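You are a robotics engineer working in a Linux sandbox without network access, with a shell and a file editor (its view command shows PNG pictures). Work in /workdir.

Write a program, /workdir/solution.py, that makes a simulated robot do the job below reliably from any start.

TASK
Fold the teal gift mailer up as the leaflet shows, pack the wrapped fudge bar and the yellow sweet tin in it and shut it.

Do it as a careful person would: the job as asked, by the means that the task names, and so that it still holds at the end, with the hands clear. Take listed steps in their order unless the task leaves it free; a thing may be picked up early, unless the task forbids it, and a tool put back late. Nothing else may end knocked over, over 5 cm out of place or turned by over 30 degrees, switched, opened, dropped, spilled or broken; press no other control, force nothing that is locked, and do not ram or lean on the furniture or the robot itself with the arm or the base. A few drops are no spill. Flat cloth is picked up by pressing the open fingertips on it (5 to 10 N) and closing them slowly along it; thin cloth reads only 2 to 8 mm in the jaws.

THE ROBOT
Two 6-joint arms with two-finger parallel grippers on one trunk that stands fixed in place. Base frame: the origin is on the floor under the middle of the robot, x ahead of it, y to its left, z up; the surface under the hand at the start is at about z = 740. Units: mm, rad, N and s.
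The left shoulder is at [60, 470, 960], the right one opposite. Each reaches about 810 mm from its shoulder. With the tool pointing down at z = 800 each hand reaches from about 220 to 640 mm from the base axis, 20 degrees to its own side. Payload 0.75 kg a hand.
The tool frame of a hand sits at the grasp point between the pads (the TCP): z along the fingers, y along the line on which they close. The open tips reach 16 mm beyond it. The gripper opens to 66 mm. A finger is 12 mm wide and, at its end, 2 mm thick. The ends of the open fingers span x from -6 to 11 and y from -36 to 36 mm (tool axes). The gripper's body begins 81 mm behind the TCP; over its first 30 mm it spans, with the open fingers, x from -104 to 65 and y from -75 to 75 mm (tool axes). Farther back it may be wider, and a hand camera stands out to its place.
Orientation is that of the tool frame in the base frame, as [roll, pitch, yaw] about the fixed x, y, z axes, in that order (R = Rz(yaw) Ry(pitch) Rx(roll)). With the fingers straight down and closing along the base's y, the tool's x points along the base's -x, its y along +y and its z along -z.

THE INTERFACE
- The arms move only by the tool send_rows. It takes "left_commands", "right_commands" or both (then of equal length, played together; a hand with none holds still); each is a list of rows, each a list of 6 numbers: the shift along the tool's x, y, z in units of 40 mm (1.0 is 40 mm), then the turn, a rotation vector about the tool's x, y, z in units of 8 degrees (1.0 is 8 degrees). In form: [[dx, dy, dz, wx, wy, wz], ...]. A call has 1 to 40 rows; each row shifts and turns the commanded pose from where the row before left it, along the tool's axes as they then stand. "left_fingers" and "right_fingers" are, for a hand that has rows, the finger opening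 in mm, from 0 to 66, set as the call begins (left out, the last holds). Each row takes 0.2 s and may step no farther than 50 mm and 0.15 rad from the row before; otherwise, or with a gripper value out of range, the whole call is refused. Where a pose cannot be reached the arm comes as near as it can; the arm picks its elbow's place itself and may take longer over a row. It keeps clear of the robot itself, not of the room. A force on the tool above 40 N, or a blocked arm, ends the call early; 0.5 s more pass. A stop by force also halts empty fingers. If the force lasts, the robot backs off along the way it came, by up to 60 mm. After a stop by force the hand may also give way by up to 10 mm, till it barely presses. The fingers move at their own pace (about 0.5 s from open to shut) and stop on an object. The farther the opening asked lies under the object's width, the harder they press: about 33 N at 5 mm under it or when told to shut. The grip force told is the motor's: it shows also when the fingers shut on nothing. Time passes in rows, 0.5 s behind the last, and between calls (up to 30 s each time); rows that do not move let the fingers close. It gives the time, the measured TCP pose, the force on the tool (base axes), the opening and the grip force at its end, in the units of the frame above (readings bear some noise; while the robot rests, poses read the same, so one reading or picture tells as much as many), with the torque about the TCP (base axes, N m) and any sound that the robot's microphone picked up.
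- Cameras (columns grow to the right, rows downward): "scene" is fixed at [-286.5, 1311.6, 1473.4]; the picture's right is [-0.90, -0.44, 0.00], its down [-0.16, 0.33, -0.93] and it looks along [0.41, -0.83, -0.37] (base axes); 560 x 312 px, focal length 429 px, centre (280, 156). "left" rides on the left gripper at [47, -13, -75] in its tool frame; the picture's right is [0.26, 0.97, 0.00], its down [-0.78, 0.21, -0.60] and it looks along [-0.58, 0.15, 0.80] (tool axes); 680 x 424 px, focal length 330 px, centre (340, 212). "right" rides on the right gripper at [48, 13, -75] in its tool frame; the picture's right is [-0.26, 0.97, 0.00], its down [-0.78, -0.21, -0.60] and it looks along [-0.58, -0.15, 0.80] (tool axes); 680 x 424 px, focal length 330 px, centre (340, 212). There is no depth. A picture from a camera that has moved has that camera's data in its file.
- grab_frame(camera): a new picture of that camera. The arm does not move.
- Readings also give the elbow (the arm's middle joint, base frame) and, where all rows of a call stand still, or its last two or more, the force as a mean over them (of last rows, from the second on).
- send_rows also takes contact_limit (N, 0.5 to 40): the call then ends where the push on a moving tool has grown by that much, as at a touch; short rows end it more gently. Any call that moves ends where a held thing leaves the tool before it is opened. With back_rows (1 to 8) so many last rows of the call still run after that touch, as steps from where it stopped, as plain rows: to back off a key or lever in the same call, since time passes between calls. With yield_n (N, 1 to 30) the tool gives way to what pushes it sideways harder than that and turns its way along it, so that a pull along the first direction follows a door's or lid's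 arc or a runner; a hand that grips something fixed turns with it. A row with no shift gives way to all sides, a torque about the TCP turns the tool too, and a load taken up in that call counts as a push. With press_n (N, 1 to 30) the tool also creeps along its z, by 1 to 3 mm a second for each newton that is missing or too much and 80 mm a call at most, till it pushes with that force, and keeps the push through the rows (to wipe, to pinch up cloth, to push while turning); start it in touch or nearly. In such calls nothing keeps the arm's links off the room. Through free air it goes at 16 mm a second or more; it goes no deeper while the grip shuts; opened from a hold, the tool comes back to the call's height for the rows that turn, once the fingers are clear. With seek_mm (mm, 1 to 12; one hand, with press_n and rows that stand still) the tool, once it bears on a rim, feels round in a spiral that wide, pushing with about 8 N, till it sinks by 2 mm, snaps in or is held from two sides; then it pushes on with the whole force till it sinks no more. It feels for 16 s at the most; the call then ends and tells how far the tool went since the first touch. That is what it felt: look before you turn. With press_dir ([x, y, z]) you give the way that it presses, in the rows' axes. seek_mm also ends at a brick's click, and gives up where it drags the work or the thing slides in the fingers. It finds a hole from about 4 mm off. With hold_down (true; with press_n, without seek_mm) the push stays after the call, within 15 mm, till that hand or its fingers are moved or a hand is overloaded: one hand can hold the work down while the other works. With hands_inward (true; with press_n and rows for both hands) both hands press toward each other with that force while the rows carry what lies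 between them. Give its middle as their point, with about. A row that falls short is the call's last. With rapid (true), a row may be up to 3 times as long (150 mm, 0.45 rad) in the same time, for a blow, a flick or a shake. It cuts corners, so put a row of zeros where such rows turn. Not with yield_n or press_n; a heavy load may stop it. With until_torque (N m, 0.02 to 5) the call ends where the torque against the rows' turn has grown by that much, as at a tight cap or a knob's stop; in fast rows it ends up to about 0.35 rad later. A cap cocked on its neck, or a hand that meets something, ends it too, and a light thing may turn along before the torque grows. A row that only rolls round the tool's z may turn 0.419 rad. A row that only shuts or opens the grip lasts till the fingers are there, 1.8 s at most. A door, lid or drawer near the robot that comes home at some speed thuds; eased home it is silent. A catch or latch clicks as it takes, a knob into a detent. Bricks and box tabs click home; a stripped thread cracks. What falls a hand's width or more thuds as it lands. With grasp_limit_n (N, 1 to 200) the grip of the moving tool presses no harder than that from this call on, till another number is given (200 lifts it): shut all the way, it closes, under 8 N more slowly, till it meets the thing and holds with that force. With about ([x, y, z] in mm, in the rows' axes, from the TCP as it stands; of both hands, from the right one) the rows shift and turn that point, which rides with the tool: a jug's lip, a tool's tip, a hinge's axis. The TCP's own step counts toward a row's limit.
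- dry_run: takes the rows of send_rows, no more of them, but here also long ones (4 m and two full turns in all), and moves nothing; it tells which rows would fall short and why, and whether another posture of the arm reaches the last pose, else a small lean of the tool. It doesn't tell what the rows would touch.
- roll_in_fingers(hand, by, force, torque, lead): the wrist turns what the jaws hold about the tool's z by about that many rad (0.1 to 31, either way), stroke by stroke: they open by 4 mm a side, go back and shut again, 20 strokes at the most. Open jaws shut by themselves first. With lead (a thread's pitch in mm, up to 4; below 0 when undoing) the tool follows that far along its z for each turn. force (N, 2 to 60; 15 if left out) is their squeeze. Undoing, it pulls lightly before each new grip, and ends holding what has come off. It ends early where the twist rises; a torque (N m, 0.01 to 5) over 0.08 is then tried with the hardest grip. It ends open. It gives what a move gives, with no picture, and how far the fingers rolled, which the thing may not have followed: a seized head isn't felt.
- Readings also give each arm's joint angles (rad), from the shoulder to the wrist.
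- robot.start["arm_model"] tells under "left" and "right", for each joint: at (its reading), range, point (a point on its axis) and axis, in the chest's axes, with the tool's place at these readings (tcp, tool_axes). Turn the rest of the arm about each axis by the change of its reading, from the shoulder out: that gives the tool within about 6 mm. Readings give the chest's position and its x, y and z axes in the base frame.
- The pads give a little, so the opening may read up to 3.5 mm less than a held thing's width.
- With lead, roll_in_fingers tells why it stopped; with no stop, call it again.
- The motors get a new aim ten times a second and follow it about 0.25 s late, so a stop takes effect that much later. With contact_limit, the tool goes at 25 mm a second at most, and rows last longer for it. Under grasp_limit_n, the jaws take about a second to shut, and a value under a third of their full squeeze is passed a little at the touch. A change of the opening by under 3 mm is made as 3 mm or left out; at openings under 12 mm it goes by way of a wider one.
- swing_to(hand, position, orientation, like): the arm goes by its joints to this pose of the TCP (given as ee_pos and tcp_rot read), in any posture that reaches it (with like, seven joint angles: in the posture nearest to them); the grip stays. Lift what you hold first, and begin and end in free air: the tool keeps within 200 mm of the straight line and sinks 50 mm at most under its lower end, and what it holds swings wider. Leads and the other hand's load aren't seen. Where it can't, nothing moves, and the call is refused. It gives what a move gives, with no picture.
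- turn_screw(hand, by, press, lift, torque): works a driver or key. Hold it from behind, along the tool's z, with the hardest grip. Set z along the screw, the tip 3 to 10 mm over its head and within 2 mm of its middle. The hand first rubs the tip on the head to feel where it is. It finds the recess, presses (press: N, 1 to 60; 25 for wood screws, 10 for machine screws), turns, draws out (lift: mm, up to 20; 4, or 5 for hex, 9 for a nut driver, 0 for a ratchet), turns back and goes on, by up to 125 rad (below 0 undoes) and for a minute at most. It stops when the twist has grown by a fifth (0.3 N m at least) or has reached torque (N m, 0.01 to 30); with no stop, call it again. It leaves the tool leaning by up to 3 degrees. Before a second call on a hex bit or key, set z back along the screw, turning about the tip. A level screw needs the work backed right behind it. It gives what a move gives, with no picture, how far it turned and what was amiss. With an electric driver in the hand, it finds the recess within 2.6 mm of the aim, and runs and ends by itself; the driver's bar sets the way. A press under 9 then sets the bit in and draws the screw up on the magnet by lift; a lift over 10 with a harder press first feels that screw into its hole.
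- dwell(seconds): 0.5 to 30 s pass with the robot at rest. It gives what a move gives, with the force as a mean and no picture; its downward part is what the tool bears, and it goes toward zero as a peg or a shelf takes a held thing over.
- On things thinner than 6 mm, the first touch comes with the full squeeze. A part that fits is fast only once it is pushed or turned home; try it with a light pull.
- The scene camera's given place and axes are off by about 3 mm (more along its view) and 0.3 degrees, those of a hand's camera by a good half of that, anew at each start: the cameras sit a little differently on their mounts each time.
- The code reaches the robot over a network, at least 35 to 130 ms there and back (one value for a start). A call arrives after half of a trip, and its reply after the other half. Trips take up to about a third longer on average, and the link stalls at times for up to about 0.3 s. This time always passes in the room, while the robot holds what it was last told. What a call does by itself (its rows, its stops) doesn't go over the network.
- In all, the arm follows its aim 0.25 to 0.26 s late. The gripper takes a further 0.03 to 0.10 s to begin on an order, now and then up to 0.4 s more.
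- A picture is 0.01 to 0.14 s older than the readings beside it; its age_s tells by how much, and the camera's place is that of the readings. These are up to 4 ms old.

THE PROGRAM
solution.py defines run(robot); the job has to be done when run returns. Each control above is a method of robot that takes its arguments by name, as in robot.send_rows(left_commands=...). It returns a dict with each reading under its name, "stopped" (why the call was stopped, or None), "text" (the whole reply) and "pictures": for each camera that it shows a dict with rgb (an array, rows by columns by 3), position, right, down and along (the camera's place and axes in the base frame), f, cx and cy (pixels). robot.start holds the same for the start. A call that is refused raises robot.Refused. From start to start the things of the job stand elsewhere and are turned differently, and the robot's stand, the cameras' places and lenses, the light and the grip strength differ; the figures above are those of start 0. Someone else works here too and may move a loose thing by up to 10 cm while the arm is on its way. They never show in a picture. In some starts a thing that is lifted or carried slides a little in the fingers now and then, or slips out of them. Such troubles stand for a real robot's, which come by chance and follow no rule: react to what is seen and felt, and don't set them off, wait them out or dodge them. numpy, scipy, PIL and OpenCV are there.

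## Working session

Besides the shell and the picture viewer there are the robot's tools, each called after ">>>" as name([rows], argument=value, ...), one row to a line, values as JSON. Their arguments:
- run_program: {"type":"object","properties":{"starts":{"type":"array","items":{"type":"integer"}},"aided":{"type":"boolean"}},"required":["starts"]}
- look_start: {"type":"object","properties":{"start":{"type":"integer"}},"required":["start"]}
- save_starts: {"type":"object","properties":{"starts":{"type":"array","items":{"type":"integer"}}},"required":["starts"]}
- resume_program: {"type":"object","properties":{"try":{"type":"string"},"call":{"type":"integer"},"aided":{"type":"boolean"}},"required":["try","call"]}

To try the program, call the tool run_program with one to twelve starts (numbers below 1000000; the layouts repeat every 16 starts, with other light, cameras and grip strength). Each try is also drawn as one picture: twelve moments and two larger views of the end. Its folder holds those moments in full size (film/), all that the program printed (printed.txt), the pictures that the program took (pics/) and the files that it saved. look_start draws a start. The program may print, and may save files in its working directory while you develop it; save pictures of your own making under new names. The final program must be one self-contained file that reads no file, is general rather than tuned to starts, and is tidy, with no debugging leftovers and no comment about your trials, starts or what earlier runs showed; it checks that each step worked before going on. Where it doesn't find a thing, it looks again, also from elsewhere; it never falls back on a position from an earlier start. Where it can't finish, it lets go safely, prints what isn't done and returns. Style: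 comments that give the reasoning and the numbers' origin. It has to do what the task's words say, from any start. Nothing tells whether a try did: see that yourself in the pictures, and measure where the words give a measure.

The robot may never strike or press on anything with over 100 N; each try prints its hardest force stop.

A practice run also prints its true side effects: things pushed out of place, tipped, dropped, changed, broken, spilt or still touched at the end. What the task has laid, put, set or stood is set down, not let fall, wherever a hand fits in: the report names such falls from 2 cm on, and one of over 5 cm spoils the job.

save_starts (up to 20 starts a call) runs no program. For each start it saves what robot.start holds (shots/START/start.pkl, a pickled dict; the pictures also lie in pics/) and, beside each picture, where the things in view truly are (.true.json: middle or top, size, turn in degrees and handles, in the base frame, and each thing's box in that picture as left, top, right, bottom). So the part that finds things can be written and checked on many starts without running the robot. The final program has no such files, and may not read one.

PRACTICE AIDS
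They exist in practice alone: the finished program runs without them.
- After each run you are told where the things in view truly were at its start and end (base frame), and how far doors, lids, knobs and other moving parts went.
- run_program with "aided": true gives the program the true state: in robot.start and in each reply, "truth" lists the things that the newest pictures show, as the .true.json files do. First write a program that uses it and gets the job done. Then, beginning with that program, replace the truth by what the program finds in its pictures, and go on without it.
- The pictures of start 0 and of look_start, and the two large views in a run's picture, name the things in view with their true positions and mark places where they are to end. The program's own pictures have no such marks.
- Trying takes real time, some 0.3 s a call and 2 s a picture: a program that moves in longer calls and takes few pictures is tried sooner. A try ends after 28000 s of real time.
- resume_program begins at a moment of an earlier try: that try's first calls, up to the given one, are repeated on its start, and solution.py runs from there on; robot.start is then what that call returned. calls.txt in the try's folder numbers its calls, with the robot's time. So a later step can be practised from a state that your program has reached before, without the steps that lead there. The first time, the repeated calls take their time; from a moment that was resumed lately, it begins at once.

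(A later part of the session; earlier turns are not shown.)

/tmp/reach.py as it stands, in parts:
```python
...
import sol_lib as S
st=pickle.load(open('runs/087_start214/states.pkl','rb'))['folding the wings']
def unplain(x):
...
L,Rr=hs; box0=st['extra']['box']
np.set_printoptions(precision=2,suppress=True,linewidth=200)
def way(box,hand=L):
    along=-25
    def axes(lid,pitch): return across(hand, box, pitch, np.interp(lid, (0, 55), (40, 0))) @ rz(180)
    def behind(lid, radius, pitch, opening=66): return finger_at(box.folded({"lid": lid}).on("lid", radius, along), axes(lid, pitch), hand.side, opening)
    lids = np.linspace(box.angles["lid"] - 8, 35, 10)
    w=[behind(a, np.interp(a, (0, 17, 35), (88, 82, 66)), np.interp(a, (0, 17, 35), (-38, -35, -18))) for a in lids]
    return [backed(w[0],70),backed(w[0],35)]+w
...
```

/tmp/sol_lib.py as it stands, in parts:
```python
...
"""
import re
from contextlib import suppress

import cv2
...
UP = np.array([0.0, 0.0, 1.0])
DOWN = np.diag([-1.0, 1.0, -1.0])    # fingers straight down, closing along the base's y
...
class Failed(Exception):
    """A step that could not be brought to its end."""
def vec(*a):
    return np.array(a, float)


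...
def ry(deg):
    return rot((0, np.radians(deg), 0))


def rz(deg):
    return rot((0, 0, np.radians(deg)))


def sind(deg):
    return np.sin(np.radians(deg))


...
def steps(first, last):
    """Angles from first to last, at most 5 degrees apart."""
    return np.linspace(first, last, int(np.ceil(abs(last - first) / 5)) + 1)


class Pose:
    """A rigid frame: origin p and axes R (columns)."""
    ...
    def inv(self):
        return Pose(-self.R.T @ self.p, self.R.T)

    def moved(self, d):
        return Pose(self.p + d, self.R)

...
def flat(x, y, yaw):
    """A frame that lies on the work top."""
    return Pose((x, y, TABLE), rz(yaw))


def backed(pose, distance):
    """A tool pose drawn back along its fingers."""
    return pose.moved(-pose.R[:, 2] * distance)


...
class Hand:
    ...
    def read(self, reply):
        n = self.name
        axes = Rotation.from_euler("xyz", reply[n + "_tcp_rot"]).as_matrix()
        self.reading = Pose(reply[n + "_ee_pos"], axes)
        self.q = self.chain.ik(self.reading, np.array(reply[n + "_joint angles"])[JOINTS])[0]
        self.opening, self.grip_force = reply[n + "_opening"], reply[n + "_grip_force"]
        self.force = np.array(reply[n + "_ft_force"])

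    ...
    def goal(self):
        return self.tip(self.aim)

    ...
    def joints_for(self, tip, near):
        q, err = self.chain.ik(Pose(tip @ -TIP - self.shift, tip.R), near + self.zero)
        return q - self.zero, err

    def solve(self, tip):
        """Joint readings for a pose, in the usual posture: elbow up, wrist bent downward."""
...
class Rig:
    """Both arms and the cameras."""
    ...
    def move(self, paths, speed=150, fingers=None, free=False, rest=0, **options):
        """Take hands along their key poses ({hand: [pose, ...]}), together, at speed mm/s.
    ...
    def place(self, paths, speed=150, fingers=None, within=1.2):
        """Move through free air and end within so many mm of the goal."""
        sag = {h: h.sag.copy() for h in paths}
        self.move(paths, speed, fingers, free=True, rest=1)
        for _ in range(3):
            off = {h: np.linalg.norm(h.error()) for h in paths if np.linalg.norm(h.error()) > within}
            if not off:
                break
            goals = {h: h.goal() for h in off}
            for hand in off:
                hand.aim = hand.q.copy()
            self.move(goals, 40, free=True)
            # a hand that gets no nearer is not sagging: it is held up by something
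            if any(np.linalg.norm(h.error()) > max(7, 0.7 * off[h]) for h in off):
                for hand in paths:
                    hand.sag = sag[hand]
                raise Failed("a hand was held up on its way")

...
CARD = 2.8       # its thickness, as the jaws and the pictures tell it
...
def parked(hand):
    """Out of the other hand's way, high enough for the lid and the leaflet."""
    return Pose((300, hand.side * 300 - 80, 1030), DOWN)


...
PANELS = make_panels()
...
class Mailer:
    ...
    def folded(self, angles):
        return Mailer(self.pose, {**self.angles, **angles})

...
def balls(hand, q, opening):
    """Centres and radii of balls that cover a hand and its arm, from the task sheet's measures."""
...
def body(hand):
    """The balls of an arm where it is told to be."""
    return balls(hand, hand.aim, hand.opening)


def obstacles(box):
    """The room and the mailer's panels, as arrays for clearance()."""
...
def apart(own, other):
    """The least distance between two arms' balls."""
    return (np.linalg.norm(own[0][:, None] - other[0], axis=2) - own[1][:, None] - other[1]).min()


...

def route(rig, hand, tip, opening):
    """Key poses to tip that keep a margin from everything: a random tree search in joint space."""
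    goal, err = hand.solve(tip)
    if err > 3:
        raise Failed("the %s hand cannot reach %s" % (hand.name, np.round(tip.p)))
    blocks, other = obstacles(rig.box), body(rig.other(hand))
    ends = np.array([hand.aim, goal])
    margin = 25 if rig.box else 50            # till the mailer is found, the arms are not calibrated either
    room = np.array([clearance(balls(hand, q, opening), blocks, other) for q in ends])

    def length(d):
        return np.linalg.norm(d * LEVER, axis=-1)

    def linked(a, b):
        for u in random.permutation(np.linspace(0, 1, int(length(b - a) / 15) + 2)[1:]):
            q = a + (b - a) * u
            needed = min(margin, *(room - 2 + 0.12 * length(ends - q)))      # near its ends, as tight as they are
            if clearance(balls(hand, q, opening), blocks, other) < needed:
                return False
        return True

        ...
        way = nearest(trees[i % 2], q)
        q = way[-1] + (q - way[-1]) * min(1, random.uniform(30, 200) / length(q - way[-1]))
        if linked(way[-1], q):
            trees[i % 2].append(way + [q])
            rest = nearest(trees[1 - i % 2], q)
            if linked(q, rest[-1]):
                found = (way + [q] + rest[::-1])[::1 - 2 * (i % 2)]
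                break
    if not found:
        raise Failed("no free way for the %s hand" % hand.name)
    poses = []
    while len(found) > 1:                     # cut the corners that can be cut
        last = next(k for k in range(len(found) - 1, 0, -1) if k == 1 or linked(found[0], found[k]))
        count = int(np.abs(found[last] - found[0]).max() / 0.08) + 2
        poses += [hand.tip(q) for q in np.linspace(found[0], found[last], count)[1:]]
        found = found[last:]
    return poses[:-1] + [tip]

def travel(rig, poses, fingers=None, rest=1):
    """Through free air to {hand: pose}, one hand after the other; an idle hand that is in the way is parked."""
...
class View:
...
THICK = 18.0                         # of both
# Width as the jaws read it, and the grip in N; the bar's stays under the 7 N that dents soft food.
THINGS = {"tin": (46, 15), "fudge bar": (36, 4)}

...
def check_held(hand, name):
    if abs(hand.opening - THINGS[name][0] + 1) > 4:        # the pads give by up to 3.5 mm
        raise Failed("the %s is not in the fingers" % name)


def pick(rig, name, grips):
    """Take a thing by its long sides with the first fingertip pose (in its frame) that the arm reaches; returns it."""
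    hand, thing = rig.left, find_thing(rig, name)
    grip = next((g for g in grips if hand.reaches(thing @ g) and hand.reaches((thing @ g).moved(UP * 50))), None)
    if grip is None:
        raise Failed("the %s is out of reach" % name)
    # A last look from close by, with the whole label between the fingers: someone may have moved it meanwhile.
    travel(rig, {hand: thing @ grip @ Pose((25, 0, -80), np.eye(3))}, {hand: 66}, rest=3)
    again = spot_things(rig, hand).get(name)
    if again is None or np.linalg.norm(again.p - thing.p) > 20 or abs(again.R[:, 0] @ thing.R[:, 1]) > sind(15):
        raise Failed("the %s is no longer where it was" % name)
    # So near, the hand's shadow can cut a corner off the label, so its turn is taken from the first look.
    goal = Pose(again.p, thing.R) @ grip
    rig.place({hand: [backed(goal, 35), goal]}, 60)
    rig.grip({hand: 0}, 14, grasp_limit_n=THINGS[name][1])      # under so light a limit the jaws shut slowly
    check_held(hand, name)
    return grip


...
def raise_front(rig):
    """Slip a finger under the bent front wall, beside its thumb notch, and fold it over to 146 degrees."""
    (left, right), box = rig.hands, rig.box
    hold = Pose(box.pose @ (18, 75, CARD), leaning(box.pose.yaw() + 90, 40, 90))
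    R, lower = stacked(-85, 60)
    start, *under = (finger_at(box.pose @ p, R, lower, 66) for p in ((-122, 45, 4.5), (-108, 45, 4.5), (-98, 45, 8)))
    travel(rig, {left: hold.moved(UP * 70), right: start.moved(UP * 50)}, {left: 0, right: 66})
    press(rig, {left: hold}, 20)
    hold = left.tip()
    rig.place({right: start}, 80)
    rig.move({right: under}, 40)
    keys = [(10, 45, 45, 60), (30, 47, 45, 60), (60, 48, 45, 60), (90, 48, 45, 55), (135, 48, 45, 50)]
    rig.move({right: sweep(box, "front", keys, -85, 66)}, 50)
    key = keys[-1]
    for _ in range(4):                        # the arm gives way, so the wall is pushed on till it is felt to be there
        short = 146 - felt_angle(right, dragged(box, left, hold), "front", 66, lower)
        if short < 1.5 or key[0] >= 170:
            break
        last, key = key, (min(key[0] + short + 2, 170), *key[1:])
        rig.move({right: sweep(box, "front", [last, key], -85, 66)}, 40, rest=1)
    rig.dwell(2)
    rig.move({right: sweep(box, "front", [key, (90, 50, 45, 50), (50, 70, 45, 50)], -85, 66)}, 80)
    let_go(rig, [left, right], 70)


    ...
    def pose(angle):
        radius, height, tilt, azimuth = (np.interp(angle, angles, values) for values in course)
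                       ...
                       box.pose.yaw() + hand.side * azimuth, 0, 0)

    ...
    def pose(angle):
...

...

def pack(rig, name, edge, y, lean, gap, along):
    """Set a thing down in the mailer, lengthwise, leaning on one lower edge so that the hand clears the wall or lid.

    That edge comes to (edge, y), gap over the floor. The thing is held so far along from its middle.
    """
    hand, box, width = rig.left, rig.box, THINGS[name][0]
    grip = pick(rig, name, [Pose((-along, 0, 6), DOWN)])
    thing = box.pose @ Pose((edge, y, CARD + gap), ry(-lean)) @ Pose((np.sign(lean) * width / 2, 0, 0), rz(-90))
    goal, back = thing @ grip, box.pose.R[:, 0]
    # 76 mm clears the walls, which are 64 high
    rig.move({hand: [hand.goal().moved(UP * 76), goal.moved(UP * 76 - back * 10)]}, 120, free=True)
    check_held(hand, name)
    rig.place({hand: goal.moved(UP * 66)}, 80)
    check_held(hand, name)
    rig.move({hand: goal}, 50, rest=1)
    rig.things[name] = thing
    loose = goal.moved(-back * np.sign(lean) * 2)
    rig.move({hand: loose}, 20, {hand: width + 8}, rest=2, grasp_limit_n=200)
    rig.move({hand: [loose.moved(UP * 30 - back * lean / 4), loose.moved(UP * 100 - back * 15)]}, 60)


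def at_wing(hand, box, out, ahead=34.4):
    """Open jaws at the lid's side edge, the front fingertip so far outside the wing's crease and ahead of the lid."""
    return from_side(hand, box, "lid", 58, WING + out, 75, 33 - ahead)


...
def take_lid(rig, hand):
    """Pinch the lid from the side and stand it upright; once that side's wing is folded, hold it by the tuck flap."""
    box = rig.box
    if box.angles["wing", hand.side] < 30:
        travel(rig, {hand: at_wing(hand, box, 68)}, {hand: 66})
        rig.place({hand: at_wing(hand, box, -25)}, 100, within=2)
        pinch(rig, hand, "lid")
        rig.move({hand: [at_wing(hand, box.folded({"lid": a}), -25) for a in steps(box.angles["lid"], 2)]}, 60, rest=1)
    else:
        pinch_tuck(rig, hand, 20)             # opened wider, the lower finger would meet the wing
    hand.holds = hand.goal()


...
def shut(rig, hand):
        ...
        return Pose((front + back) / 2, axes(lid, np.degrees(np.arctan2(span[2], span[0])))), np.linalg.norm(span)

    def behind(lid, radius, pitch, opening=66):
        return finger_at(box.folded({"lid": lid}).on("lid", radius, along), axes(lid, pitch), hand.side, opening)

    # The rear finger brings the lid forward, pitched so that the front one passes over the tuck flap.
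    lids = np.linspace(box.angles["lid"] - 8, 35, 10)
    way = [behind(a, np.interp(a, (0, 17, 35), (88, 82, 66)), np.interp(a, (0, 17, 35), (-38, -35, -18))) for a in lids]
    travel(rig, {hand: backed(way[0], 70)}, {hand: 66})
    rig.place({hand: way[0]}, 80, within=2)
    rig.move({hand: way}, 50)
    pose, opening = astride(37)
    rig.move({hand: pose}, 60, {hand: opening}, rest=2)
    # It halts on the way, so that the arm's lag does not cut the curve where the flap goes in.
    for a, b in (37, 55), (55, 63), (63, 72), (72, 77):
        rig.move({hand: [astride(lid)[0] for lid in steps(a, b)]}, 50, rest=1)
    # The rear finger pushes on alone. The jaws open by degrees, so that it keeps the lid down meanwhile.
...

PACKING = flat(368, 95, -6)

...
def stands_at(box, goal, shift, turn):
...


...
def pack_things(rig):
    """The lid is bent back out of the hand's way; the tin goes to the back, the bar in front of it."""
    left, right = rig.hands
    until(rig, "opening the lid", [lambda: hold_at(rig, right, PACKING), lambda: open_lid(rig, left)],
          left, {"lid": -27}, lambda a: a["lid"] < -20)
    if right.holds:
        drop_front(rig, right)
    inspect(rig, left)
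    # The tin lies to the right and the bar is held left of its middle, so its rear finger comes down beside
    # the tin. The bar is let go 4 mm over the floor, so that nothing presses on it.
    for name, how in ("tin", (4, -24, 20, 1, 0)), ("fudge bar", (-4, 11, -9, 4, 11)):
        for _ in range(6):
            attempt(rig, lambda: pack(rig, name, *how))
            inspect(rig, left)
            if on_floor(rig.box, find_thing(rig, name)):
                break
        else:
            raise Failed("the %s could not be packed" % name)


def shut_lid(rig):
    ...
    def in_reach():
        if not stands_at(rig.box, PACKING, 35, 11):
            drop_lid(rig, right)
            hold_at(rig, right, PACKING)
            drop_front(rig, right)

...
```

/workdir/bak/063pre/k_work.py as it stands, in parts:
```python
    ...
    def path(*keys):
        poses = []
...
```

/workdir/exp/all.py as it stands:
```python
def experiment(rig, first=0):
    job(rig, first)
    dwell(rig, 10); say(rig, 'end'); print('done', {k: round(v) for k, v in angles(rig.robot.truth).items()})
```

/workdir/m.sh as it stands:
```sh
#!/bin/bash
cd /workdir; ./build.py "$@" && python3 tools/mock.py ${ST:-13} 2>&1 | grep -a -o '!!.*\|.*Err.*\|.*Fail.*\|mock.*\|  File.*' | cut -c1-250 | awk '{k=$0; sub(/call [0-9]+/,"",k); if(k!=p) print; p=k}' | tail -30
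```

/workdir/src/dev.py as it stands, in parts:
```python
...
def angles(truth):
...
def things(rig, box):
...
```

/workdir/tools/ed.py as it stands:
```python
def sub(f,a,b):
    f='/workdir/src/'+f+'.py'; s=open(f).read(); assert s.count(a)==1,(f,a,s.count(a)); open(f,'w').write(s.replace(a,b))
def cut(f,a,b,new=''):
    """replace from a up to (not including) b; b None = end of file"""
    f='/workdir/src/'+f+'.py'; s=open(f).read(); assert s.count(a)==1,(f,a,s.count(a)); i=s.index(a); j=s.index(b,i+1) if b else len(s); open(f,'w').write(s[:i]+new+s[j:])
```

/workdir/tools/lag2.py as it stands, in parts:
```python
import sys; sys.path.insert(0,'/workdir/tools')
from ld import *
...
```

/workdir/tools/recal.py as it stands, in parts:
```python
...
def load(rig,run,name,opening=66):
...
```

```bash
cd /workdir; grep -an "" runs/087_start219/log.txt | sed -n '/== creasing the back wall/,/== raising the front wall/p' | cut -c1-150 | head -60;  grep -an "" runs/087_start219/log.txt | sed -n '/== locking the right wall/,/== raising the left wall/p' | cut -c1-150 | awk 'NR<28 || /==|seen|roll_side|press/' | head -100; grep -a -B8 -A4 "tin is not in" runs/087_start219/log.txt | cut -c1-150
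```

```text
106:== creasing the back wall
107:168 press.place:2 r[-48 -81  11] e[ 2 -1  0] |  | 415,-51,74
108:169 press.place:2 r[-49 -81  10] e[ 1 -1 -1] |  | 415,-51,74
109:170 crease_back.press:10 r[-49 -81   4] e[ 20 -11  34] |  | 414,-51,74
110:171 crease_back:12 l[ 11 -44  52] e[ 9 -9  1] | BW 131 | 414,-52,75
111:172 crease_back:17 l[ 11 -38  44] e[ 4 -9  9] | BW 137 lBE -4 rBE -4 | 413,-52,75
112:173 crease_back.let_go:21 r[-48 -80  13] e[ 1  2 -1] | BW 138 lBE -5 rBE -5 | 413,-51,75
113:TROUBLE no free way for the right hand
114:174 back_off:2 l[ 11 -37  42] e[ 1  0 -1] | LID 6 TF 14 lBE -6 rBE -6 | 413,-52,75
115:175 back_off:6 o13.7 l[ 11 -39  45] e[ 1 -2  2] | BW 135 lBE -3 rBE -3 | 413,-53,75
116:176 back_off:10 o14.0 l[ 65 -24 105] e[ 0  0 -5] | BW 79 lBE -1 rBE -1 | 405,-65,73
117:177 back_off:2 r[-49 -78  13] e[-1  1 -1] |  | 405,-65,73
118:178 back_off:6 o14.0 r[-48 -77  14] e[0 1 0] |  | 405,-65,73
119:179 back_off:10 o14.0 r[ -93 -108   83] e[1 1 0] |  | 405,-65,73
120:182 seen 1 0.000 x 403(-1) y -63(+1) yaw 73(+0) BW 80(+1) LID 6(-1) lBE -1(+0) rBE -2(-0)
121:== creasing the back wall
122:185 press.place:2 r[-49 -81  12] e[ 1 -1  1] |  | 405,-65,73
123:186 crease_back.press:10 r[-49 -80   4] e[19 -9 31] |  | 405,-65,73
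124:187 crease_back:12 l[ 10 -41  49] e[ 8 -6 -2] | BW 133 LID 7 | 405,-65,73
125:188 crease_back:17 l[  9 -36  42] e[ 2 -7  8] | BW 139 lBE -7 rBE -7 | 405,-65,73
126:189 crease_back.let_go:21 r[-47 -79  13] e[2 1 0] | BW 140 LID 4 lBE -9 rBE -9 | 405,-65,73
127:TROUBLE no free way for the right hand
128:190 back_off:2 l[  9 -36  42] e[ 0 -1  2] | BW 138 LID 6 lBE -8 rBE -8 | 405,-68,73
129:191 back_off:6 o14.0 l[ 10 -38  44] e[ 1 -3  4] | BW 135 lBE -3 rBE -3 | 405,-69,73
130:192 back_off:10 o14.0 l[ 63 -22 104] e[ 0 -1 -4] | BW 82 lBE -1 rBE -1 | 398,-78,71
131:193 back_off:2 r[-47 -76  16] e[0 2 1] |  | 398,-78,71
132:194 back_off:6 o14.0 r[-45 -76  17] e[2 2 2] |  | 398,-78,71
133:195 back_off:10 o14.0 r[ -91 -107   83] e[1 1 0] |  | 398,-78,71
134:198 seen 1 0.000 x 396(-1) y -75(+1) yaw 72(-0) BW 83(+0) LID 6(-0) lBE -0(+1) rBE -2(-0)
135:== creasing the back wall
136:199 slide.travel:9 r[-11  -2  63] e[-1 -2  0] | BW 78 | 398,-78,71
137:200 press.place:2 r[-12  -2  11] e[-2 -2  0] |  | 398,-78,71
138:201 press.place:2 r[-12   1  10] e[-2  1 -1] |  | 398,-78,71
139:202 press.place:2 r[-10   1  10] e[0 1 0] |  | 398,-78,71
140:203 slide.press:10 r[-9  0  4] e[ 5 -2  7] |  | 398,-78,72
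141:204 slide:12 r[25 -7  4] e[ 1 -4  4] | BW 75 | 412,-54,72
142:205 slide.let_go:13 r[26 -7 63] e[ 1  0 -1] |  | 412,-54,72
143:207 seen 1 0.000 x 410(-1) y -52(-1) yaw 72(+0)
144:210 press.place:2 r[-50 -80  12] e[0 0 1] |  | 412,-54,72
145:211 crease_back.press:10 r[-48 -81   4] e[ 20 -10  32] |  | 412,-53,72
146:212 crease_back:12 l[  9 -41  49] e[ 8 -6 -2] | BW 134 | 412,-54,72
147:213 crease_back:17 l[ 10 -38  42] e[ 4 -9  7] | BW 139 LID 7 lBE -7 rBE -7 | 412,-54,72
148:214 crease_back.let_go:21 r[-47 -80  13] e[ 1  0 -1] | BW 140 LID 5 lBE -9 rBE -9 | 411,-54,72
149:216 crease_back:23 l[  3 -43  33] e[ -1 -28  50] | BW 149 LID 6 TF 12 lBE -25 rBE -25 | 412,-55,72
150:218 crease_back:25 l[156 -54  46] e[ 2 -4  0] | BW 92 lBE -24 rBE -24 | 402,-69,67
151:219 crease_back.let_go:26 l[157 -55 104] e[ 1 -1 -2] |  | 402,-69,67
152:222 seen 1 0.002 x 400(-1) y -67(-0) yaw 67(+0) BW 91(-1) LID 11(+4) lBE 11(+36) rBE -19(+6)
153:mark creasing the back wall 222
154:== raising the front wall
246:== locking the right wall
247:328 carry_box:3 o2.0 l[-79 -57  32] e[1 0 0] | rO 42 | 392,-4,0
248:330 seen 1 0.000 x 391(-1) y -3(-0) yaw 0(-0)
249:332 stand_back:13 r[ -3 -66 139] e[ 2 -2  2] | BW 93 LID 12 | 391,-6,0 tilt 1
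250:333 stand_back:14 r[  61 -128  186] e[ 2  3 -1] | LID 8 | 391,-6,0
251:334 roll_side:3 o2.0 l[-58  37  32] e[  8 -12  19] | rFE 82 | 390,-6,0
252:336 roll_side:10 o54.6 r[ -2 -66  58] e[0 0 3] | BW 69 rO 90 rT 64 rI 18 rFE 90 rBE 99 rW 17 | 395,2,3
253:337 roll_side:12 o49.5 r[  0 -64  44] e[2 2 4] | rT 58 rI 58 rBE 98 | 395,2,3
254:338 roll_side:12 o39.8 r[  0 -65  35] e[2 5 5] | rO 88 rT 54 rI 83 rBE 89 | 395,2,3
255:339 roll_side:12 o30.0 r[ -1 -69  35] e[1 6 3] | rT 47 rI 98 | 395,2,3
256:340 roll_side:12 o24.6 r[ -5 -73  35] e[-3  8 -1] | rT 42 rI 109 | 393,0,1
257:341 lock_side:8 o24.6 r[ -8 -75  37] e[-6 10 -1] | FW 88 rO 89 rT 40 rI 111 | 392,-2,1 tilt 2
258:342 lock_side:9 o24.2 r[ -8 -75  37] e[-6 10 -1] |  | 392,-2,1 tilt 2
259:343 lock_side:12 o22.6 r[ -9 -76  41] e[-1 -1 -3] | FW 90 rT 37 rI 112 | 391,-2,1 tilt 3
260:344 lock_side:13 o21.4 r[ -6 -76  41] e[ 2 -1  4] | FW 86 rT 38 | 392,-1,1
261:345 lock_side:14 o21.1 r[ -5 -79  41] e[11 10 25] | rT 44 rI 117 | 393,-1,1
262:346 lock_side:15 o21.1 r[ -5 -78  42] e[3 5 8] |  | 393,-1,2
263:347 lock_side:8 o20.7 r[ -5 -76  43] e[-3  9  5] | rT 38 rI 111 | 393,-1,1
264:348 lock_side:9 o20.7 r[ -5 -76  43] e[-3  9  5] |  | 393,-1,1
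265:349 lock_side:12 o18.3 r[ -6 -77  47] e[-1  0 -3] | rT 35 rI 113 | 392,-1,1 tilt 1
266:350 lock_side:13 o17.6 r[ -4 -76  49] e[ 2 -1  6] |  | 394,0,2
267:351 lock_side:14 o17.9 r[ -3 -79  48] e[10  9 25] | rT 44 rI 115 | 394,0,2
268:352 lock_side:15 o18.3 r[ -2 -78  49] e[3 4 9] | rI 114 | 394,1,2 tilt 1
269:353 lock_side:8 o17.2 r[ -2 -77  52] e[ 0  8 14] | rT 37 rI 109 | 395,1,3
270:354 lock_side:9 o15.6 r[ -2 -77  52] e[ 0  8 14] | rT 36 rI 113 | 395,1,3
271:355 lock_side:12 o13.7 r[ -5 -79  55] e[-3  2 -3] | FW 87 rT 32 rI 115 | 394,0,2 tilt 1
272:356 lock_side:13 o13.3 r[ -2 -78  56] e[-1 -1  4] | FW 86 rT 34 rI 114 rBE 91 | 394,1,2
299:384 press.place:2 r[ -4 -82  74] e[-2  1  0] | rO 49 rT 36 rI 75 | 391,-1,1
300:385 press_top.press:4 r[ -3 -83  67] e[11 12 28] | rO 47 rI 81 | 391,-1,1
301:386 press_top.let_go:5 r[ -4 -85 107] e[-1 -2 -1] | rT 34 rI 68 | 391,-1,1
302:388 seen 1 0.075 x 419(+29) y -20(-21) yaw -13(-13) FW 68(-19) BW 86(+9) rO 90? rT 87? rI 93? rW -0(-17)
303:390 seen 2 0.019 x 390(+0) y 2(+0) yaw -0(-0) FW 87(+0) BW 79(+2) rO 46 rT 45? rI 58(-10)?
304:== locking the right wall
307:394 roll_side:3 o2.0 l[-57  37  31] e[ 8 -8 18] |  | 390,-1,0
308:396 roll_side:10 o45.2 r[  2 -76  53] e[ 4 -5 -1] | BW 81 rO 83 rT 35 rI 72 rFE 89 rBE 88 rW 27 | 390,-1,0
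309:397 roll_side:12 o50.3 r[  2 -68  42] e[ 4 -2  2] | BW 77 rO 88 rT 39 rI 79 rBE 89 rW 17 | 390,-1,0
310:398 roll_side:12 o38.6 r[  3 -71  32] e[ 5 -1  2] | rO 90 rT 46 rI 94 rBE 90 | 390,-1,1
311:399 roll_side:12 o28.9 r[  3 -76  32] e[ 5 -1  0] | rT 49 rI 101 rBE 89 | 391,0,1
312:400 roll_side:12 o20.3 r[  1 -80  35] e[ 3  0 -1] | FW 89 rI 110 | 390,-1,0 tilt 2
346:436 press.place:2 r[  1 -84  75] e[ 3 -1  1] |  | 384,-4,-1
347:437 press.place:2 r[  0 -83  74] e[ 2 -1  0] |  | 384,-4,-1
348:438 press_top.press:4 r[ -2 -81  67] e[12 15 28] | rO 53 rT 32 rI 85 rBE 84 | 384,-4,-1
349:439 press_top.let_go:5 r[ -4 -80 105] e[-2  1 -1] | rO 52 rT 35 rI 73 rBE 81 | 384,-4,-1
350:441 seen 1 0.044 x 381(-3) y -0(+2) yaw -2(-0) FW 91(+3) BW 81(-1) rO 90 rT 87? rI 93? rW -0(-15)
351:443 seen 2 0.010 x 383(-0) y -1(+1) yaw -2(-1) FW 89(+1) BW 83(+2) rO 51 rT 48? rI 62(-11)?
352:== locking the right wall
355:447 roll_side:3 o2.0 l[-56  36  30] e[  3 -10  17] |  | 384,-4,-1
356:449 roll_side:10 o44.9 r[  3 -77  52] e[ 5 -5 -2] | BW 83 rO 81 rT 38 rFE 88 rBE 88 rW 24 | 385,-3,0
357:450 roll_side:12 o49.9 r[  1 -68  40] e[ 3 -2  1] | BW 79 rO 87 rT 41 rI 79 rW 17 | 385,-3,0
358:451 roll_side:12 o40.2 r[  1 -72  31] e[ 3 -2  1] | rT 47 rI 93 | 385,-3,0
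359:452 roll_side:12 o27.7 r[  1 -77  32] e[ 3 -1  0] | rO 89 rT 50 rI 102 rBE 89 | 385,-3,0
360:453 roll_side:12 o19.9 r[  1 -81  37] e[3 0 1] | rT 51 rI 108 | 385,-3,0
391:484 press.place:2 r[  0 -83  74] e[2 0 0] |  | 382,-5,-2
392:485 press_top.press:4 r[ -2 -84  64] e[12 12 24] | rT 83 rI 98 | 382,-5,-2
393:486 press_top.let_go:5 r[ -2 -85 104] e[ 0 -1  0] | rI 96 | 382,-5,-2
394:488 seen 1 0.000 x 383(+2) y -4(-1) yaw -1(+1) FW 88(-0) BW 88(+0) rO 90(+0) rT 90(+7)? rI 96(-1)?
395:490 seen 2 0.003 x 382(+1) y -1(+3) yaw -2(-0) FW 88(+0) BW 89(+1) rO 89(-1) rT 96(+13)? rI 96(-0)? rFE 84(-5)
397:== raising the left wall
556 seen 1 0.007 x 371(+0) y 92(+0) yaw -5(-0) LID -29(-5) rT 88(+5) rW 0(-14)
558 spot tin [301. 260.] 1 [0.2 0.4] 0
558 spot fudge bar [300. 327.] -1 [-0.  -0.7] -1
560 spot tin [302. 259.] 1 [ 0.5 -0. ] 0
561 pick.place:13 l[-85 160   7] e[-1  0  1] |  | 372,90,-5
562 pick.place:13 l[-85 161   6] e[-1  1  0] |  | 372,90,-5
563 pick.place:13 l[-83 161   6] e[0 0 0] |  | 372,90,-5
564 pick:14 l[-82 161   6] e[1 0 0] |  | 372,90,-5
TROUBLE the tin is not in the fingers
      bar [-91. 229.   9.] 5 0
      tin [-137.   92.    9.] 6 0
565 back_off:2 l[-82 161   5] e[ 1  0 -1] |  | 372,90,-5
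566 back_off:6 o14.0 l[-82 161   5] e[ 1  0 -1] |  | 372,90,-5
```

```bash
cd /workdir; grep -ac "no free way" runs/0[6-9]*/log.txt | grep -v ":0"; grep -ah "TROUBLE" runs/06[2-9]*/log.txt runs/0[78]*/log.txt | sed 's/\[.*//' | sort | uniq -c | sort -rn; cat > /tmp/rt.py <<'E'
src=open('/tmp/reach.py').read().split("def way(")[0].replace("087_start214","087_start219").replace("'folding the wings'","'bending the front wall'")
exec(src)
import time
log,_=pickle.load(open('runs/087_start219/log.pkl','rb'))
class R_: pass
rig=Rig.__new__(Rig); rig.left,rig.right=rig.hands=(L,Rr)
for n in 173,:
    d=[x for x in log if x[0]==n][0][2]
    for h in L,Rr:
        h.read(d); h.aim=d['cmd'][h.name][2]
    rig.box=box0.folded({'back':138})
    print(rig.box.pose.p,rig.box.angles)
    blocks,other=obstacles(rig.box),body(L)
    own=balls(Rr,Rr.aim,0)
    centres,radii=own; R,p,lo,hi=blocks
    local=R@centres.T+p[...,None]; outside=np.maximum(lo[...,None]-local,local-hi[...,None])
    dist=np.linalg.norm(np.maximum(outside,0),axis=1)+np.minimum(outside.max(1),0)-radii
    print(dict(zip(list(range(5))+list(PANELS),dist.min(1).round())), apart(own,other))
    t=time.time()
    try: w=route(rig,Rr,parked(Rr),0); print(len(w))
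    except Failed as e: print(e)
    print(time.time()-t)
E
python3 /tmp/rt.py
```

```text
runs/061_start6/log.txt:1
runs/063_start42/log.txt:1
runs/087_start219/log.txt:2
     18 TROUBLE the left hand cannot reach 
     10 TROUBLE the fudge bar is not in the fingers
      8 TROUBLE the lid does not go down
      7 TROUBLE the tin is out of reach
      7 TROUBLE the right hand fell short
      6 TROUBLE the tin is not in the fingers
      5 TROUBLE a hand was held up on its way
      3 TROUBLE the move was stopped by a force
      3 TROUBLE no free way for the right hand
      2 TROUBLE the lid does not stay shut
      2 TROUBLE the fudge bar was not found
      2 TROUBLE shutting the lid did not work
      2 TROUBLE raising the left wall did not work
      1 TROUBLE the wing is not in the fingers
      1 TROUBLE the mailer could not be made out
      1 TROUBLE the left hand fell short
      1 TROUBLE the fudge bar is no longer where it was
      1 TROUBLE the fingers slid off the side wall
[412.36 -49.24 740.  ] {'front': np.float64(12.31929943011433), 'back': 138, 'lid': np.float64(6.10511535946868), 'tuck': np.float64(14.729767626743145), ('outer', 1): np.float64(0.048808923109674385), ('top', 1): np.float64(0.06098840589468007), ('inner', 1): np.float64(0.05764664844299793), ('front ear', 1): np.float64(0.10821580782125209), ('back ear', 1): np.float64(-0.011328731361505619), ('wing', 1): np.float64(-0.008994794056476992), ('outer', -1): np.float64(0.13713162559124636), ('top', -1): np.float64(0.1134446964126372), ('inner', -1): np.float64(0.1045987103187624), ('front ear', -1): np.float64(0.1416615596708486), ('back ear', -1): np.float64(-0.044499889622372606), ('wing', -1): np.float64(-0.050528114980872604)}
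{0: np.float64(-9.0), 1: np.float64(109.0), 2: np.float64(123.0), 3: np.float64(381.0), 4: np.float64(6.0), 'floor': np.float64(9.0), 'front': np.float64(9.0), 'back': np.float64(57.0), 'lid': np.float64(11.0), 'tuck': np.float64(-8.0), ('outer', 1): np.float64(167.0), ('top', 1): np.float64(228.0), ('inner', 1): np.float64(235.0), ('front ear', 1): np.float64(162.0), ('back ear', 1): np.float64(175.0), ('wing', 1): np.float64(136.0), ('outer', -1): np.float64(10.0), ('top', -1): np.float64(52.0), ('inner', -1): np.float64(57.0), ('front ear', -1): np.float64(9.0), ('back ear', -1): np.float64(58.0), ('wing', -1): np.float64(-5.0)} 71.45418546048977
no free way for the right hand
2.4029488563537598
```

```bash
cd /workdir; cat > /tmp/e1.py <<'E'
import sys; sys.path.insert(0,'/workdir/tools')
from ed import *
sub('f_route','''def route(rig, hand, tip, opening):
    """Key poses to tip that keep a margin from everything: a random tree search in joint space."""''','''def route(rig, hand, tip, opening, widening=0.12):
    """Key poses to tip that keep a margin from everything: a random tree search in joint space.

    At its ends the way may be as tight as they are; from there it has to widen at the given rate.
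    """''')
sub('f_route','''            needed = min(margin, *(room - 2 + 0.12 * length(ends - q)))      # near its ends, as tight as they are
''','''            needed = min(margin, *(room - 2 + widening * length(ends - q)))
''')
sub('f_route','''    if not found:
        raise Failed("no free way''','''    if not found and widening > 0.03:         # out of a narrow spot, the hand has to skim along the card
        return route(rig, hand, tip, opening, 0.03)
    if not found:
        raise Failed("no free way''')
sub('b_motion','''        return q - self.zero, err

    def solve''','''        return q - self.zero, err + 100 * max(0.4 - q[2], 0)      # a nearly straight elbow may flip over

    def solve''')
sub('m_job','PACKING = flat(368, 95, -6)','PACKING = flat(366, 100, -3)')
sub('m_job','stands_at(rig.box, PACKING, 35, 11)','stands_at(rig.box, PACKING, 28, 8)')
sub('l_close','travel(rig, {hand: backed(way[0], 70)}, {hand: 66})','travel(rig, {hand: way[0].moved(box.pose.R @ (0, hand.side * 25, 45))}, {hand: 66})')
sub('l_close','''        rig.move({hand: [at_wing(hand, box.folded({"lid": a}), -25) for a in steps(box.angles["lid"], 2)]}, 60, rest=1)
''','''        way = [at_wing(hand, box.folded({"lid": a}), -25) for a in steps(box.angles["lid"], 2)]
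        rig.move({hand: [pose.moved(-UP * 4) for pose in way]}, 60, rest=1)      # else its crease tips the mailer up
''')
cut('l_close','def pack(rig','def at_wing','''def pack(rig, name, along, y, gap, course):
    """Set a thing down in the mailer, lengthwise, holding it so far along from its middle.

    That middle comes to y and follows a course of (x, lean), with the thing's lowest edge gap over the floor.
    It leans so that the hand clears the front wall or the lid.
    """
    hand, box, width = rig.left, rig.box, THINGS[name].width
    grip = pick(rig, name, [Pose((-along, 0, 6), DOWN)])
    places = [box.pose @ Pose((x, y, CARD + gap + width / 2 * sind(abs(lean))), ry(-lean) @ rz(-90)) for x, lean in course]
    way, back = [place @ grip for place in places], box.pose.R[:, 0]
    # 76 mm clears the walls, which are 64 high
    rig.move({hand: [hand.goal().moved(UP * 76), way[0].moved(UP * 76 - back * 10)]}, 120, free=True)
    check_held(hand, name)
    rig.place({hand: way[0].moved(UP * 66)}, 80)
    check_held(hand, name)
    for pose in way:
        rig.move({hand: pose}, 50, rest=1)
    rig.things[name], lean = places[-1], course[-1][1]
    loose = way[-1].moved(-back * lean / 10)
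    rig.move({hand: loose}, 20, {hand: width + 8}, rest=2, grasp_limit_n=200)
    rig.move({hand: [loose.moved(UP * 30 - back * lean / 4), loose.moved(UP * 100 - back * 15)]}, 60)


''')
sub('m_job','''    # The tin lies to the right and the bar is held left of its middle, so its rear finger comes down beside
    # the tin. The bar is let go 4 mm over the floor, so that nothing presses on it.
    for name, how in ("tin", (4, -24, 20, 1, 0)), ("fudge bar", (-4, 11, -9, 4, 11)):''','''    # The tin lies to the right and the bar is held left of its middle, so its rear finger passes beside the tin.
    # The bar is pushed up against the tin: both creep forward while the wings are folded, and the tuck flap needs
    # 6 mm behind the front wall. It is let go 4 mm over the floor, so that nothing presses on it.
    for name, how in ("tin", (0, -26, 1, [(25.5, 20)])), ("fudge bar", (14, 11, 4, [(-22, -9), (-13, 0)])):''')
sub('m_job','''    for _ in range(4):
        pressed''','''    for _ in range(3):
        pressed''')
sub('h_things','''# Width as the jaws read it, and the grip in N; the bar's stays under the 7 N that dents soft food.
THINGS = {"tin": (46, 15), "fudge bar": (36, 4)}''','''Thing = namedtuple("Thing", "length width grip")
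# Sizes are measured in the pictures. The bar's grip stays under the 7 N that dents soft food.
THINGS = {"tin": Thing(70, 46, 15), "fudge bar": Thing(96, 36, 4)}''')
sub('h_things','THINGS[name][0] + 1','THINGS[name].width + 1')
sub('h_things','THINGS[name][1]','THINGS[name].grip')
sub('h_things','''def pick(rig''','''def jaws_for(rig, name, tip):
    """The opening to take a thing at a pose. A finger that came down on the other one would tip that over."""
    width, gap = THINGS[name].width, np.inf
    sides = tip @ [(x, y * width / 2, 0) for x in (-9, 9) for y in (-1, 1)]
    for other in rig.things.keys() - {name}:
        outside = np.abs(rig.things[other].inv() @ sides)[:, :2] - vec(*THINGS[other][:2]) / 2
        gap = np.linalg.norm(np.maximum(outside, 0), axis=1).min()
    return np.clip(width + gap - 5, width + 6, 66)         # a finger, some 5 thick there, halves the gap


def pick(rig''')
sub('h_things','''    rig.place({hand: [backed(goal, 35), goal]}, 60)''','''    rig.place({hand: [backed(goal, 35), goal]}, 60, {hand: jaws_for(rig, name, goal)})''')
sub('a_base','import re\n','import re\nfrom collections import namedtuple\n')
E
python3 /tmp/e1.py; grep -n "THINGS" src/*.py; awk 'length>125' src/[a-z]_*.py; ./build.py final; cp solution.py /tmp/sol_lib.py; python3 /tmp/rt.py | tail -2;  time ./m.sh exp/all.py
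```

```text
src/dev.py:140:    SIGHTS.append(dict(n=rig.robot.n, views=[keep(view)], found=found, true={w: true_thing(rig, w) for w in THINGS} if rig.robot.truth else None))
src/h_things.py:8:THINGS = {"tin": Thing(70, 46, 15), "fudge bar": Thing(96, 36, 4)}
src/h_things.py:78:    if abs(hand.opening - THINGS[name].width + 1) > 4:        # the pads give by up to 3.5 mm
src/h_things.py:84:    width, gap = THINGS[name].width, np.inf
src/h_things.py:87:        outside = np.abs(rig.things[other].inv() @ sides)[:, :2] - vec(*THINGS[other][:2]) / 2
src/h_things.py:106:    rig.grip({hand: 0}, 14, grasp_limit_n=THINGS[name].grip)      # under so light a limit the jaws shut slowly
src/h_things.py:129:    names, places = list(THINGS), [flat(298, y, 0) for y in (328, 258)]
src/l_close.py:34:    hand, box, width = rig.left, rig.box, THINGS[name].width
21
2.986069679260254
!! call 74 {'right wrist leaflet': 10}
!! call 76 {'right wrist leaflet': 8}
!! call 80 {'right wrist leaflet': 0}
!! call 90 {'left rail platform': 10}
!! call 91 {'left rail platform': 8}
!! call 94 {'left rail platform': 8, 'hands': 14}
!! call 95 {'left rail platform': 8, 'hands': 13}
!! call 97 {'left rail platform': 8, 'hands': 14}
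!! call 98 {'left rail platform': 10}
!! call 110 {'left d405 platform': 8}
mock time 948 s, 409 calls
real	1m7.720s
user	1m7.850s
sys	0m0.058s
```

>>> run_program(starts=[210,211,214,218,219,220,221,222,223,224,225,226], aided=true)

```text
start 210: the program ran to its end; ended at 1147 s after 498 calls; force stops 0; side effects: none; picture: runs/088_start210/film.png
truly, at the start (base frame, mm): teal gift mailer middle [305.0, -172.0, 741.0], turned -62.0 degrees; wrapped fudge bar middle [311.0, 168.0, 749.0], turned -29.0 degrees; teal gift mailer inside top [309.0, -170.0, 743.0], turned -62.0 degrees; yellow sweet tin middle [553.0, 108.0, 749.0], turned 19.0 degrees; teal gift mailer right wall top middle [376.0, -307.0, 741.0], turned to 0.0 degrees (shut 90.0, open 0.0); teal gift mailer right inner wall middle [391.0, -337.0, 741.0], turned to 0.0 degrees (shut 90.0, open 0.0); teal gift mailer right back ear middle [428.0, -230.0, 741.0], turned to 0.0 degrees (shut 90.0, open 0.0); teal gift mailer right outer wall middle [360.0, -277.0, 741.0], turned to -0.0 degrees (shut 90.0, open 0.0); teal gift mailer left lid wing middle [407.0, -6.0, 741.0], turned to 0.0 degrees (shut 90.0, open 0.0); teal gift mailer right lid wing middle [499.0, -182.0, 741.0], turned to 0.0 degrees (shut 90.0, open 0.0); teal gift mailer right front ear middle [282.0, -306.0, 741.0], turned to -0.0 degrees (shut 90.0, open 0.0); teal gift mailer left back ear middle [328.0, -37.0, 741.0], turned to 0.0 degrees (shut 90.0, open 0.0); teal gift mailer left inner wall middle [219.0, -7.0, 741.0], turned to 0.0 degrees (shut 90.0, open 0.0); teal gift mailer back wall middle [380.0, -133.0, 741.0], turned to -0.0 degrees (shut 90.0, open 0.0); teal gift mailer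 left wall top middle [234.0, -36.0, 741.0], turned to 0.0 degrees (shut 90.0, open 0.0); teal gift mailer left outer wall middle [250.0, -66.0, 741.0], turned to -0.0 degrees (shut 90.0, open 0.0)
truly, at the end (base frame, mm): teal gift mailer left wall top middle [373.0, 186.0, 803.0], turned to 86.6 degrees (shut 90.0, open 0.0); teal gift mailer left lid wing middle [374.0, 178.0, 778.0], turned to 90.9 degrees (shut 90.0, open 0.0); teal gift mailer lid middle [368.0, 101.0, 800.0], turned to 91.4 degrees (shut 90.0, open 0.0); teal gift mailer left outer wall middle [373.0, 190.0, 772.0], turned to 89.6 degrees (shut 90.0, open 0.0); teal gift mailer left inner wall middle [373.0, 182.0, 773.0], turned to 92.7 degrees (shut 90.0, open 0.0); teal gift mailer front wall middle [314.0, 104.0, 772.0], turned to 89.2 degrees (shut 90.0, open 0.0); teal gift mailer tuck flap middle [317.0, 104.0, 771.0], turned to 88.2 degrees (shut 90.0, open 0.0); teal gift mailer back wall middle [421.0, 98.0, 772.0], turned to 91.2 degrees (shut 90.0, open 0.0); teal gift mailer right wall top middle [363.0, 16.0, 802.0], turned to 93.8 degrees (shut 90.0, open 0.0); teal gift mailer right lid wing middle [365.0, 26.0, 778.0], turned to 93.5 degrees (shut 90.0, open 0.0); teal gift mailer right inner wall middle [363.0, 20.0, 772.0], turned to 85.5 degrees (shut 90.0, open 0.0); teal gift mailer right outer wall middle [363.0, 13.0, 772.0], turned to 89.6 degrees (shut 90.0, open 0.0); leaflet middle [540.0, -586.0, 873.0], turned -86.0 degrees
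truly, parts that move: teal gift mailer right wall top turns from 90 (shut) to 0 (open) degrees: 0 at the start, -0.1 to 98.6 on the way, 93.8 at the end; teal gift mailer right inner wall turns from 90 (shut) to 0 (open) degrees: 0 at the start, 0 to 115 on the way, 85.5 at the end; teal gift mailer right back ear turns from 90 (shut) to 0 (open) degrees: 0 at the start, -37.6 to 155.5 on the way, 89.5 at the end; teal gift mailer right outer wall turns from 90 (shut) to 0 (open) degrees: -0 at the start, -0 to 90.4 on the way, 89.6 at the end; teal gift mailer left lid wing turns from 90 (shut) to 0 (open) degrees: 0 at the start, -14.1 to 172 on the way, 90.9 at the end; teal gift mailer right lid wing turns from 90 (shut) to 0 (open) degrees: 0 at the start, 0 to 172 on the way, 93.5 at the end; teal gift mailer right front ear turns from 90 (shut) to 0 (open) degrees: -0 at the start, -37.7 to 156.4 on the way, 89.5 at the end; teal gift mailer left back ear turns from 90 (shut) to 0 (open) degrees: 0 at the start, -37.6 to 155.7 on the way, 89.5 at the end
done {'lT': 87, 'lW': 91, 'lFE': 90, 'LID': 91, 'lO': 90, 'lI': 93, 'lBE': 90, 'FW': 89, 'TF': 88, 'BW': 91, 'rT': 94, 'rW': 94}
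tries 18 trouble 0

start 211: the program ran to its end; ended at 1120 s after 501 calls; force stops 0; side effects: none; picture: runs/088_start211/film.png
truly, at the start (base frame, mm): teal gift mailer middle [379.0, -180.0, 741.0], turned -81.0 degrees; wrapped fudge bar middle [359.0, 131.0, 749.0], turned -33.0 degrees; teal gift mailer inside top [382.0, -179.0, 743.0], turned -81.0 degrees; yellow sweet tin middle [540.0, 78.0, 749.0], turned 23.0 degrees; teal gift mailer left inner wall middle [349.0, 4.0, 741.0], turned to 0.0 degrees (shut 90.0, open 0.0); teal gift mailer left wall top middle [354.0, -29.0, 741.0], turned to 0.0 degrees (shut 90.0, open 0.0); teal gift mailer back wall middle [462.0, -167.0, 741.0], turned to -0.0 degrees (shut 90.0, open 0.0); teal gift mailer right outer wall middle [397.0, -298.0, 741.0], turned to -0.0 degrees (shut 90.0, open 0.0); teal gift mailer left back ear middle [443.0, -60.0, 741.0], turned to 0.0 degrees (shut 90.0, open 0.0); teal gift mailer left outer wall middle [360.0, -63.0, 741.0], turned to -0.0 degrees (shut 90.0, open 0.0); teal gift mailer front wall middle [296.0, -193.0, 741.0], turned to 0.0 degrees (shut 90.0, open 0.0); teal gift mailer right back ear middle [477.0, -274.0, 741.0], turned to 0.0 degrees (shut 90.0, open 0.0); teal gift mailer right wall top middle [403.0, -331.0, 741.0], turned to 0.0 degrees (shut 90.0, open 0.0); teal gift mailer right front ear middle [314.0, -300.0, 741.0], turned to -0.0 degrees (shut 90.0, open 0.0); teal gift mailer left lid wing middle [527.0, -56.0, 741.0], turned to 0.0 degrees (shut 90.0, open 0.0); teal gift mailer right inner wall middle [408.0, -364.0, 741.0], turned to 0.0 degrees (shut 90.0, open 0.0)
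truly, at the end (base frame, mm): teal gift mailer left wall top middle [366.0, 188.0, 803.0], turned to 86.5 degrees (shut 90.0, open 0.0); teal gift mailer left front ear middle [336.0, 189.0, 771.0], turned to 89.5 degrees (shut 90.0, open 0.0); teal gift mailer left lid wing middle [367.0, 179.0, 778.0], turned to 91.3 degrees (shut 90.0, open 0.0); teal gift mailer lid middle [365.0, 103.0, 800.0], turned to 91.3 degrees (shut 90.0, open 0.0); teal gift mailer left outer wall middle [367.0, 191.0, 772.0], turned to 89.6 degrees (shut 90.0, open 0.0); teal gift mailer left inner wall middle [366.0, 184.0, 773.0], turned to 92.8 degrees (shut 90.0, open 0.0); teal gift mailer front wall middle [311.0, 104.0, 772.0], turned to 89.2 degrees (shut 90.0, open 0.0); teal gift mailer tuck flap middle [314.0, 104.0, 771.0], turned to 88.2 degrees (shut 90.0, open 0.0); teal gift mailer back wall middle [418.0, 102.0, 772.0], turned to 91.2 degrees (shut 90.0, open 0.0); teal gift mailer right wall top middle [363.0, 18.0, 802.0], turned to 93.5 degrees (shut 90.0, open 0.0); teal gift mailer right lid wing middle [364.0, 26.0, 778.0], turned to 91.8 degrees (shut 90.0, open 0.0); teal gift mailer right front ear middle [333.0, 18.0, 771.0], turned to 89.5 degrees (shut 90.0, open 0.0); teal gift mailer right inner wall middle [363.0, 21.0, 772.0], turned to 85.8 degrees (shut 90.0, open 0.0); teal gift mailer right outer wall middle [363.0, 14.0, 772.0], turned to 89.6 degrees (shut 90.0, open 0.0); leaflet middle [605.0, -574.0, 873.0], turned -90.0 degrees
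truly, parts that move: teal gift mailer left inner wall turns from 90 (shut) to 0 (open) degrees: 0 at the start, -0.1 to 120.2 on the way, 92.8 at the end; teal gift mailer left wall top turns from 90 (shut) to 0 (open) degrees: 0 at the start, 0 to 99.7 on the way, 86.5 at the end; teal gift mailer back wall turns from 90 (shut) to 0 (open) degrees: -0 at the start, -0 to 151.1 on the way, 91.2 at the end; teal gift mailer right outer wall turns from 90 (shut) to 0 (open) degrees: -0 at the start, -0 to 90.4 on the way, 89.6 at the end; teal gift mailer left back ear turns from 90 (shut) to 0 (open) degrees: 0 at the start, -36.4 to 156.5 on the way, 89.5 at the end; teal gift mailer left outer wall turns from 90 (shut) to 0 (open) degrees: -0 at the start, -0 to 90.4 on the way, 89.6 at the end; teal gift mailer front wall turns from 90 (shut) to 0 (open) degrees: 0 at the start, 0 to 151.2 on the way, 89.2 at the end; teal gift mailer right back ear turns from 90 (shut) to 0 (open) degrees: 0 at the start, -36.4 to 156.7 on the way, 89.5 at the end
done {'lT': 86, 'lFE': 90, 'lW': 91, 'LID': 91, 'lO': 90, 'lI': 93, 'lBE': 90, 'FW': 89, 'TF': 88, 'BW': 91, 'rT': 94, 'rW': 92}
tries 18 trouble 0

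start 214: the program ran to its end; ended at 1115 s after 505 calls; force stops 0; side effects: none; picture: runs/088_start214/film.png
truly, at the start (base frame, mm): teal gift mailer middle [368.0, -170.0, 741.0], turned -88.0 degrees; wrapped fudge bar middle [337.0, 178.0, 749.0], turned -28.0 degrees; teal gift mailer inside top [372.0, -170.0, 743.0], turned -88.0 degrees; yellow sweet tin middle [469.0, 84.0, 749.0], turned 2.0 degrees; teal gift mailer right back ear middle [454.0, -277.0, 741.0], turned to 0.0 degrees (shut 90.0, open 0.0); teal gift mailer right wall top middle [373.0, -323.0, 741.0], turned to 0.0 degrees (shut 90.0, open 0.0); teal gift mailer right outer wall middle [372.0, -289.0, 741.0], turned to -0.0 degrees (shut 90.0, open 0.0); teal gift mailer right inner wall middle [373.0, -356.0, 741.0], turned to 0.0 degrees (shut 90.0, open 0.0); teal gift mailer right lid wing middle [538.0, -265.0, 741.0], turned to 0.0 degrees (shut 90.0, open 0.0); teal gift mailer back wall middle [453.0, -168.0, 741.0], turned to -0.0 degrees (shut 90.0, open 0.0); teal gift mailer right front ear middle [289.0, -281.0, 741.0], turned to -0.0 degrees (shut 90.0, open 0.0); teal gift mailer lid middle [535.0, -166.0, 741.0], turned to -0.0 degrees (shut 90.0, open 0.0); leaflet middle [525.0, -539.0, 873.0], turned -96.0 degrees; teal gift mailer left inner wall middle [363.0, 16.0, 741.0], turned to 0.0 degrees (shut 90.0, open 0.0); teal gift mailer front wall middle [285.0, -173.0, 741.0], turned to 0.0 degrees (shut 90.0, open 0.0); teal gift mailer left wall top middle [364.0, -18.0, 741.0], turned to 0.0 degrees (shut 90.0, open 0.0)
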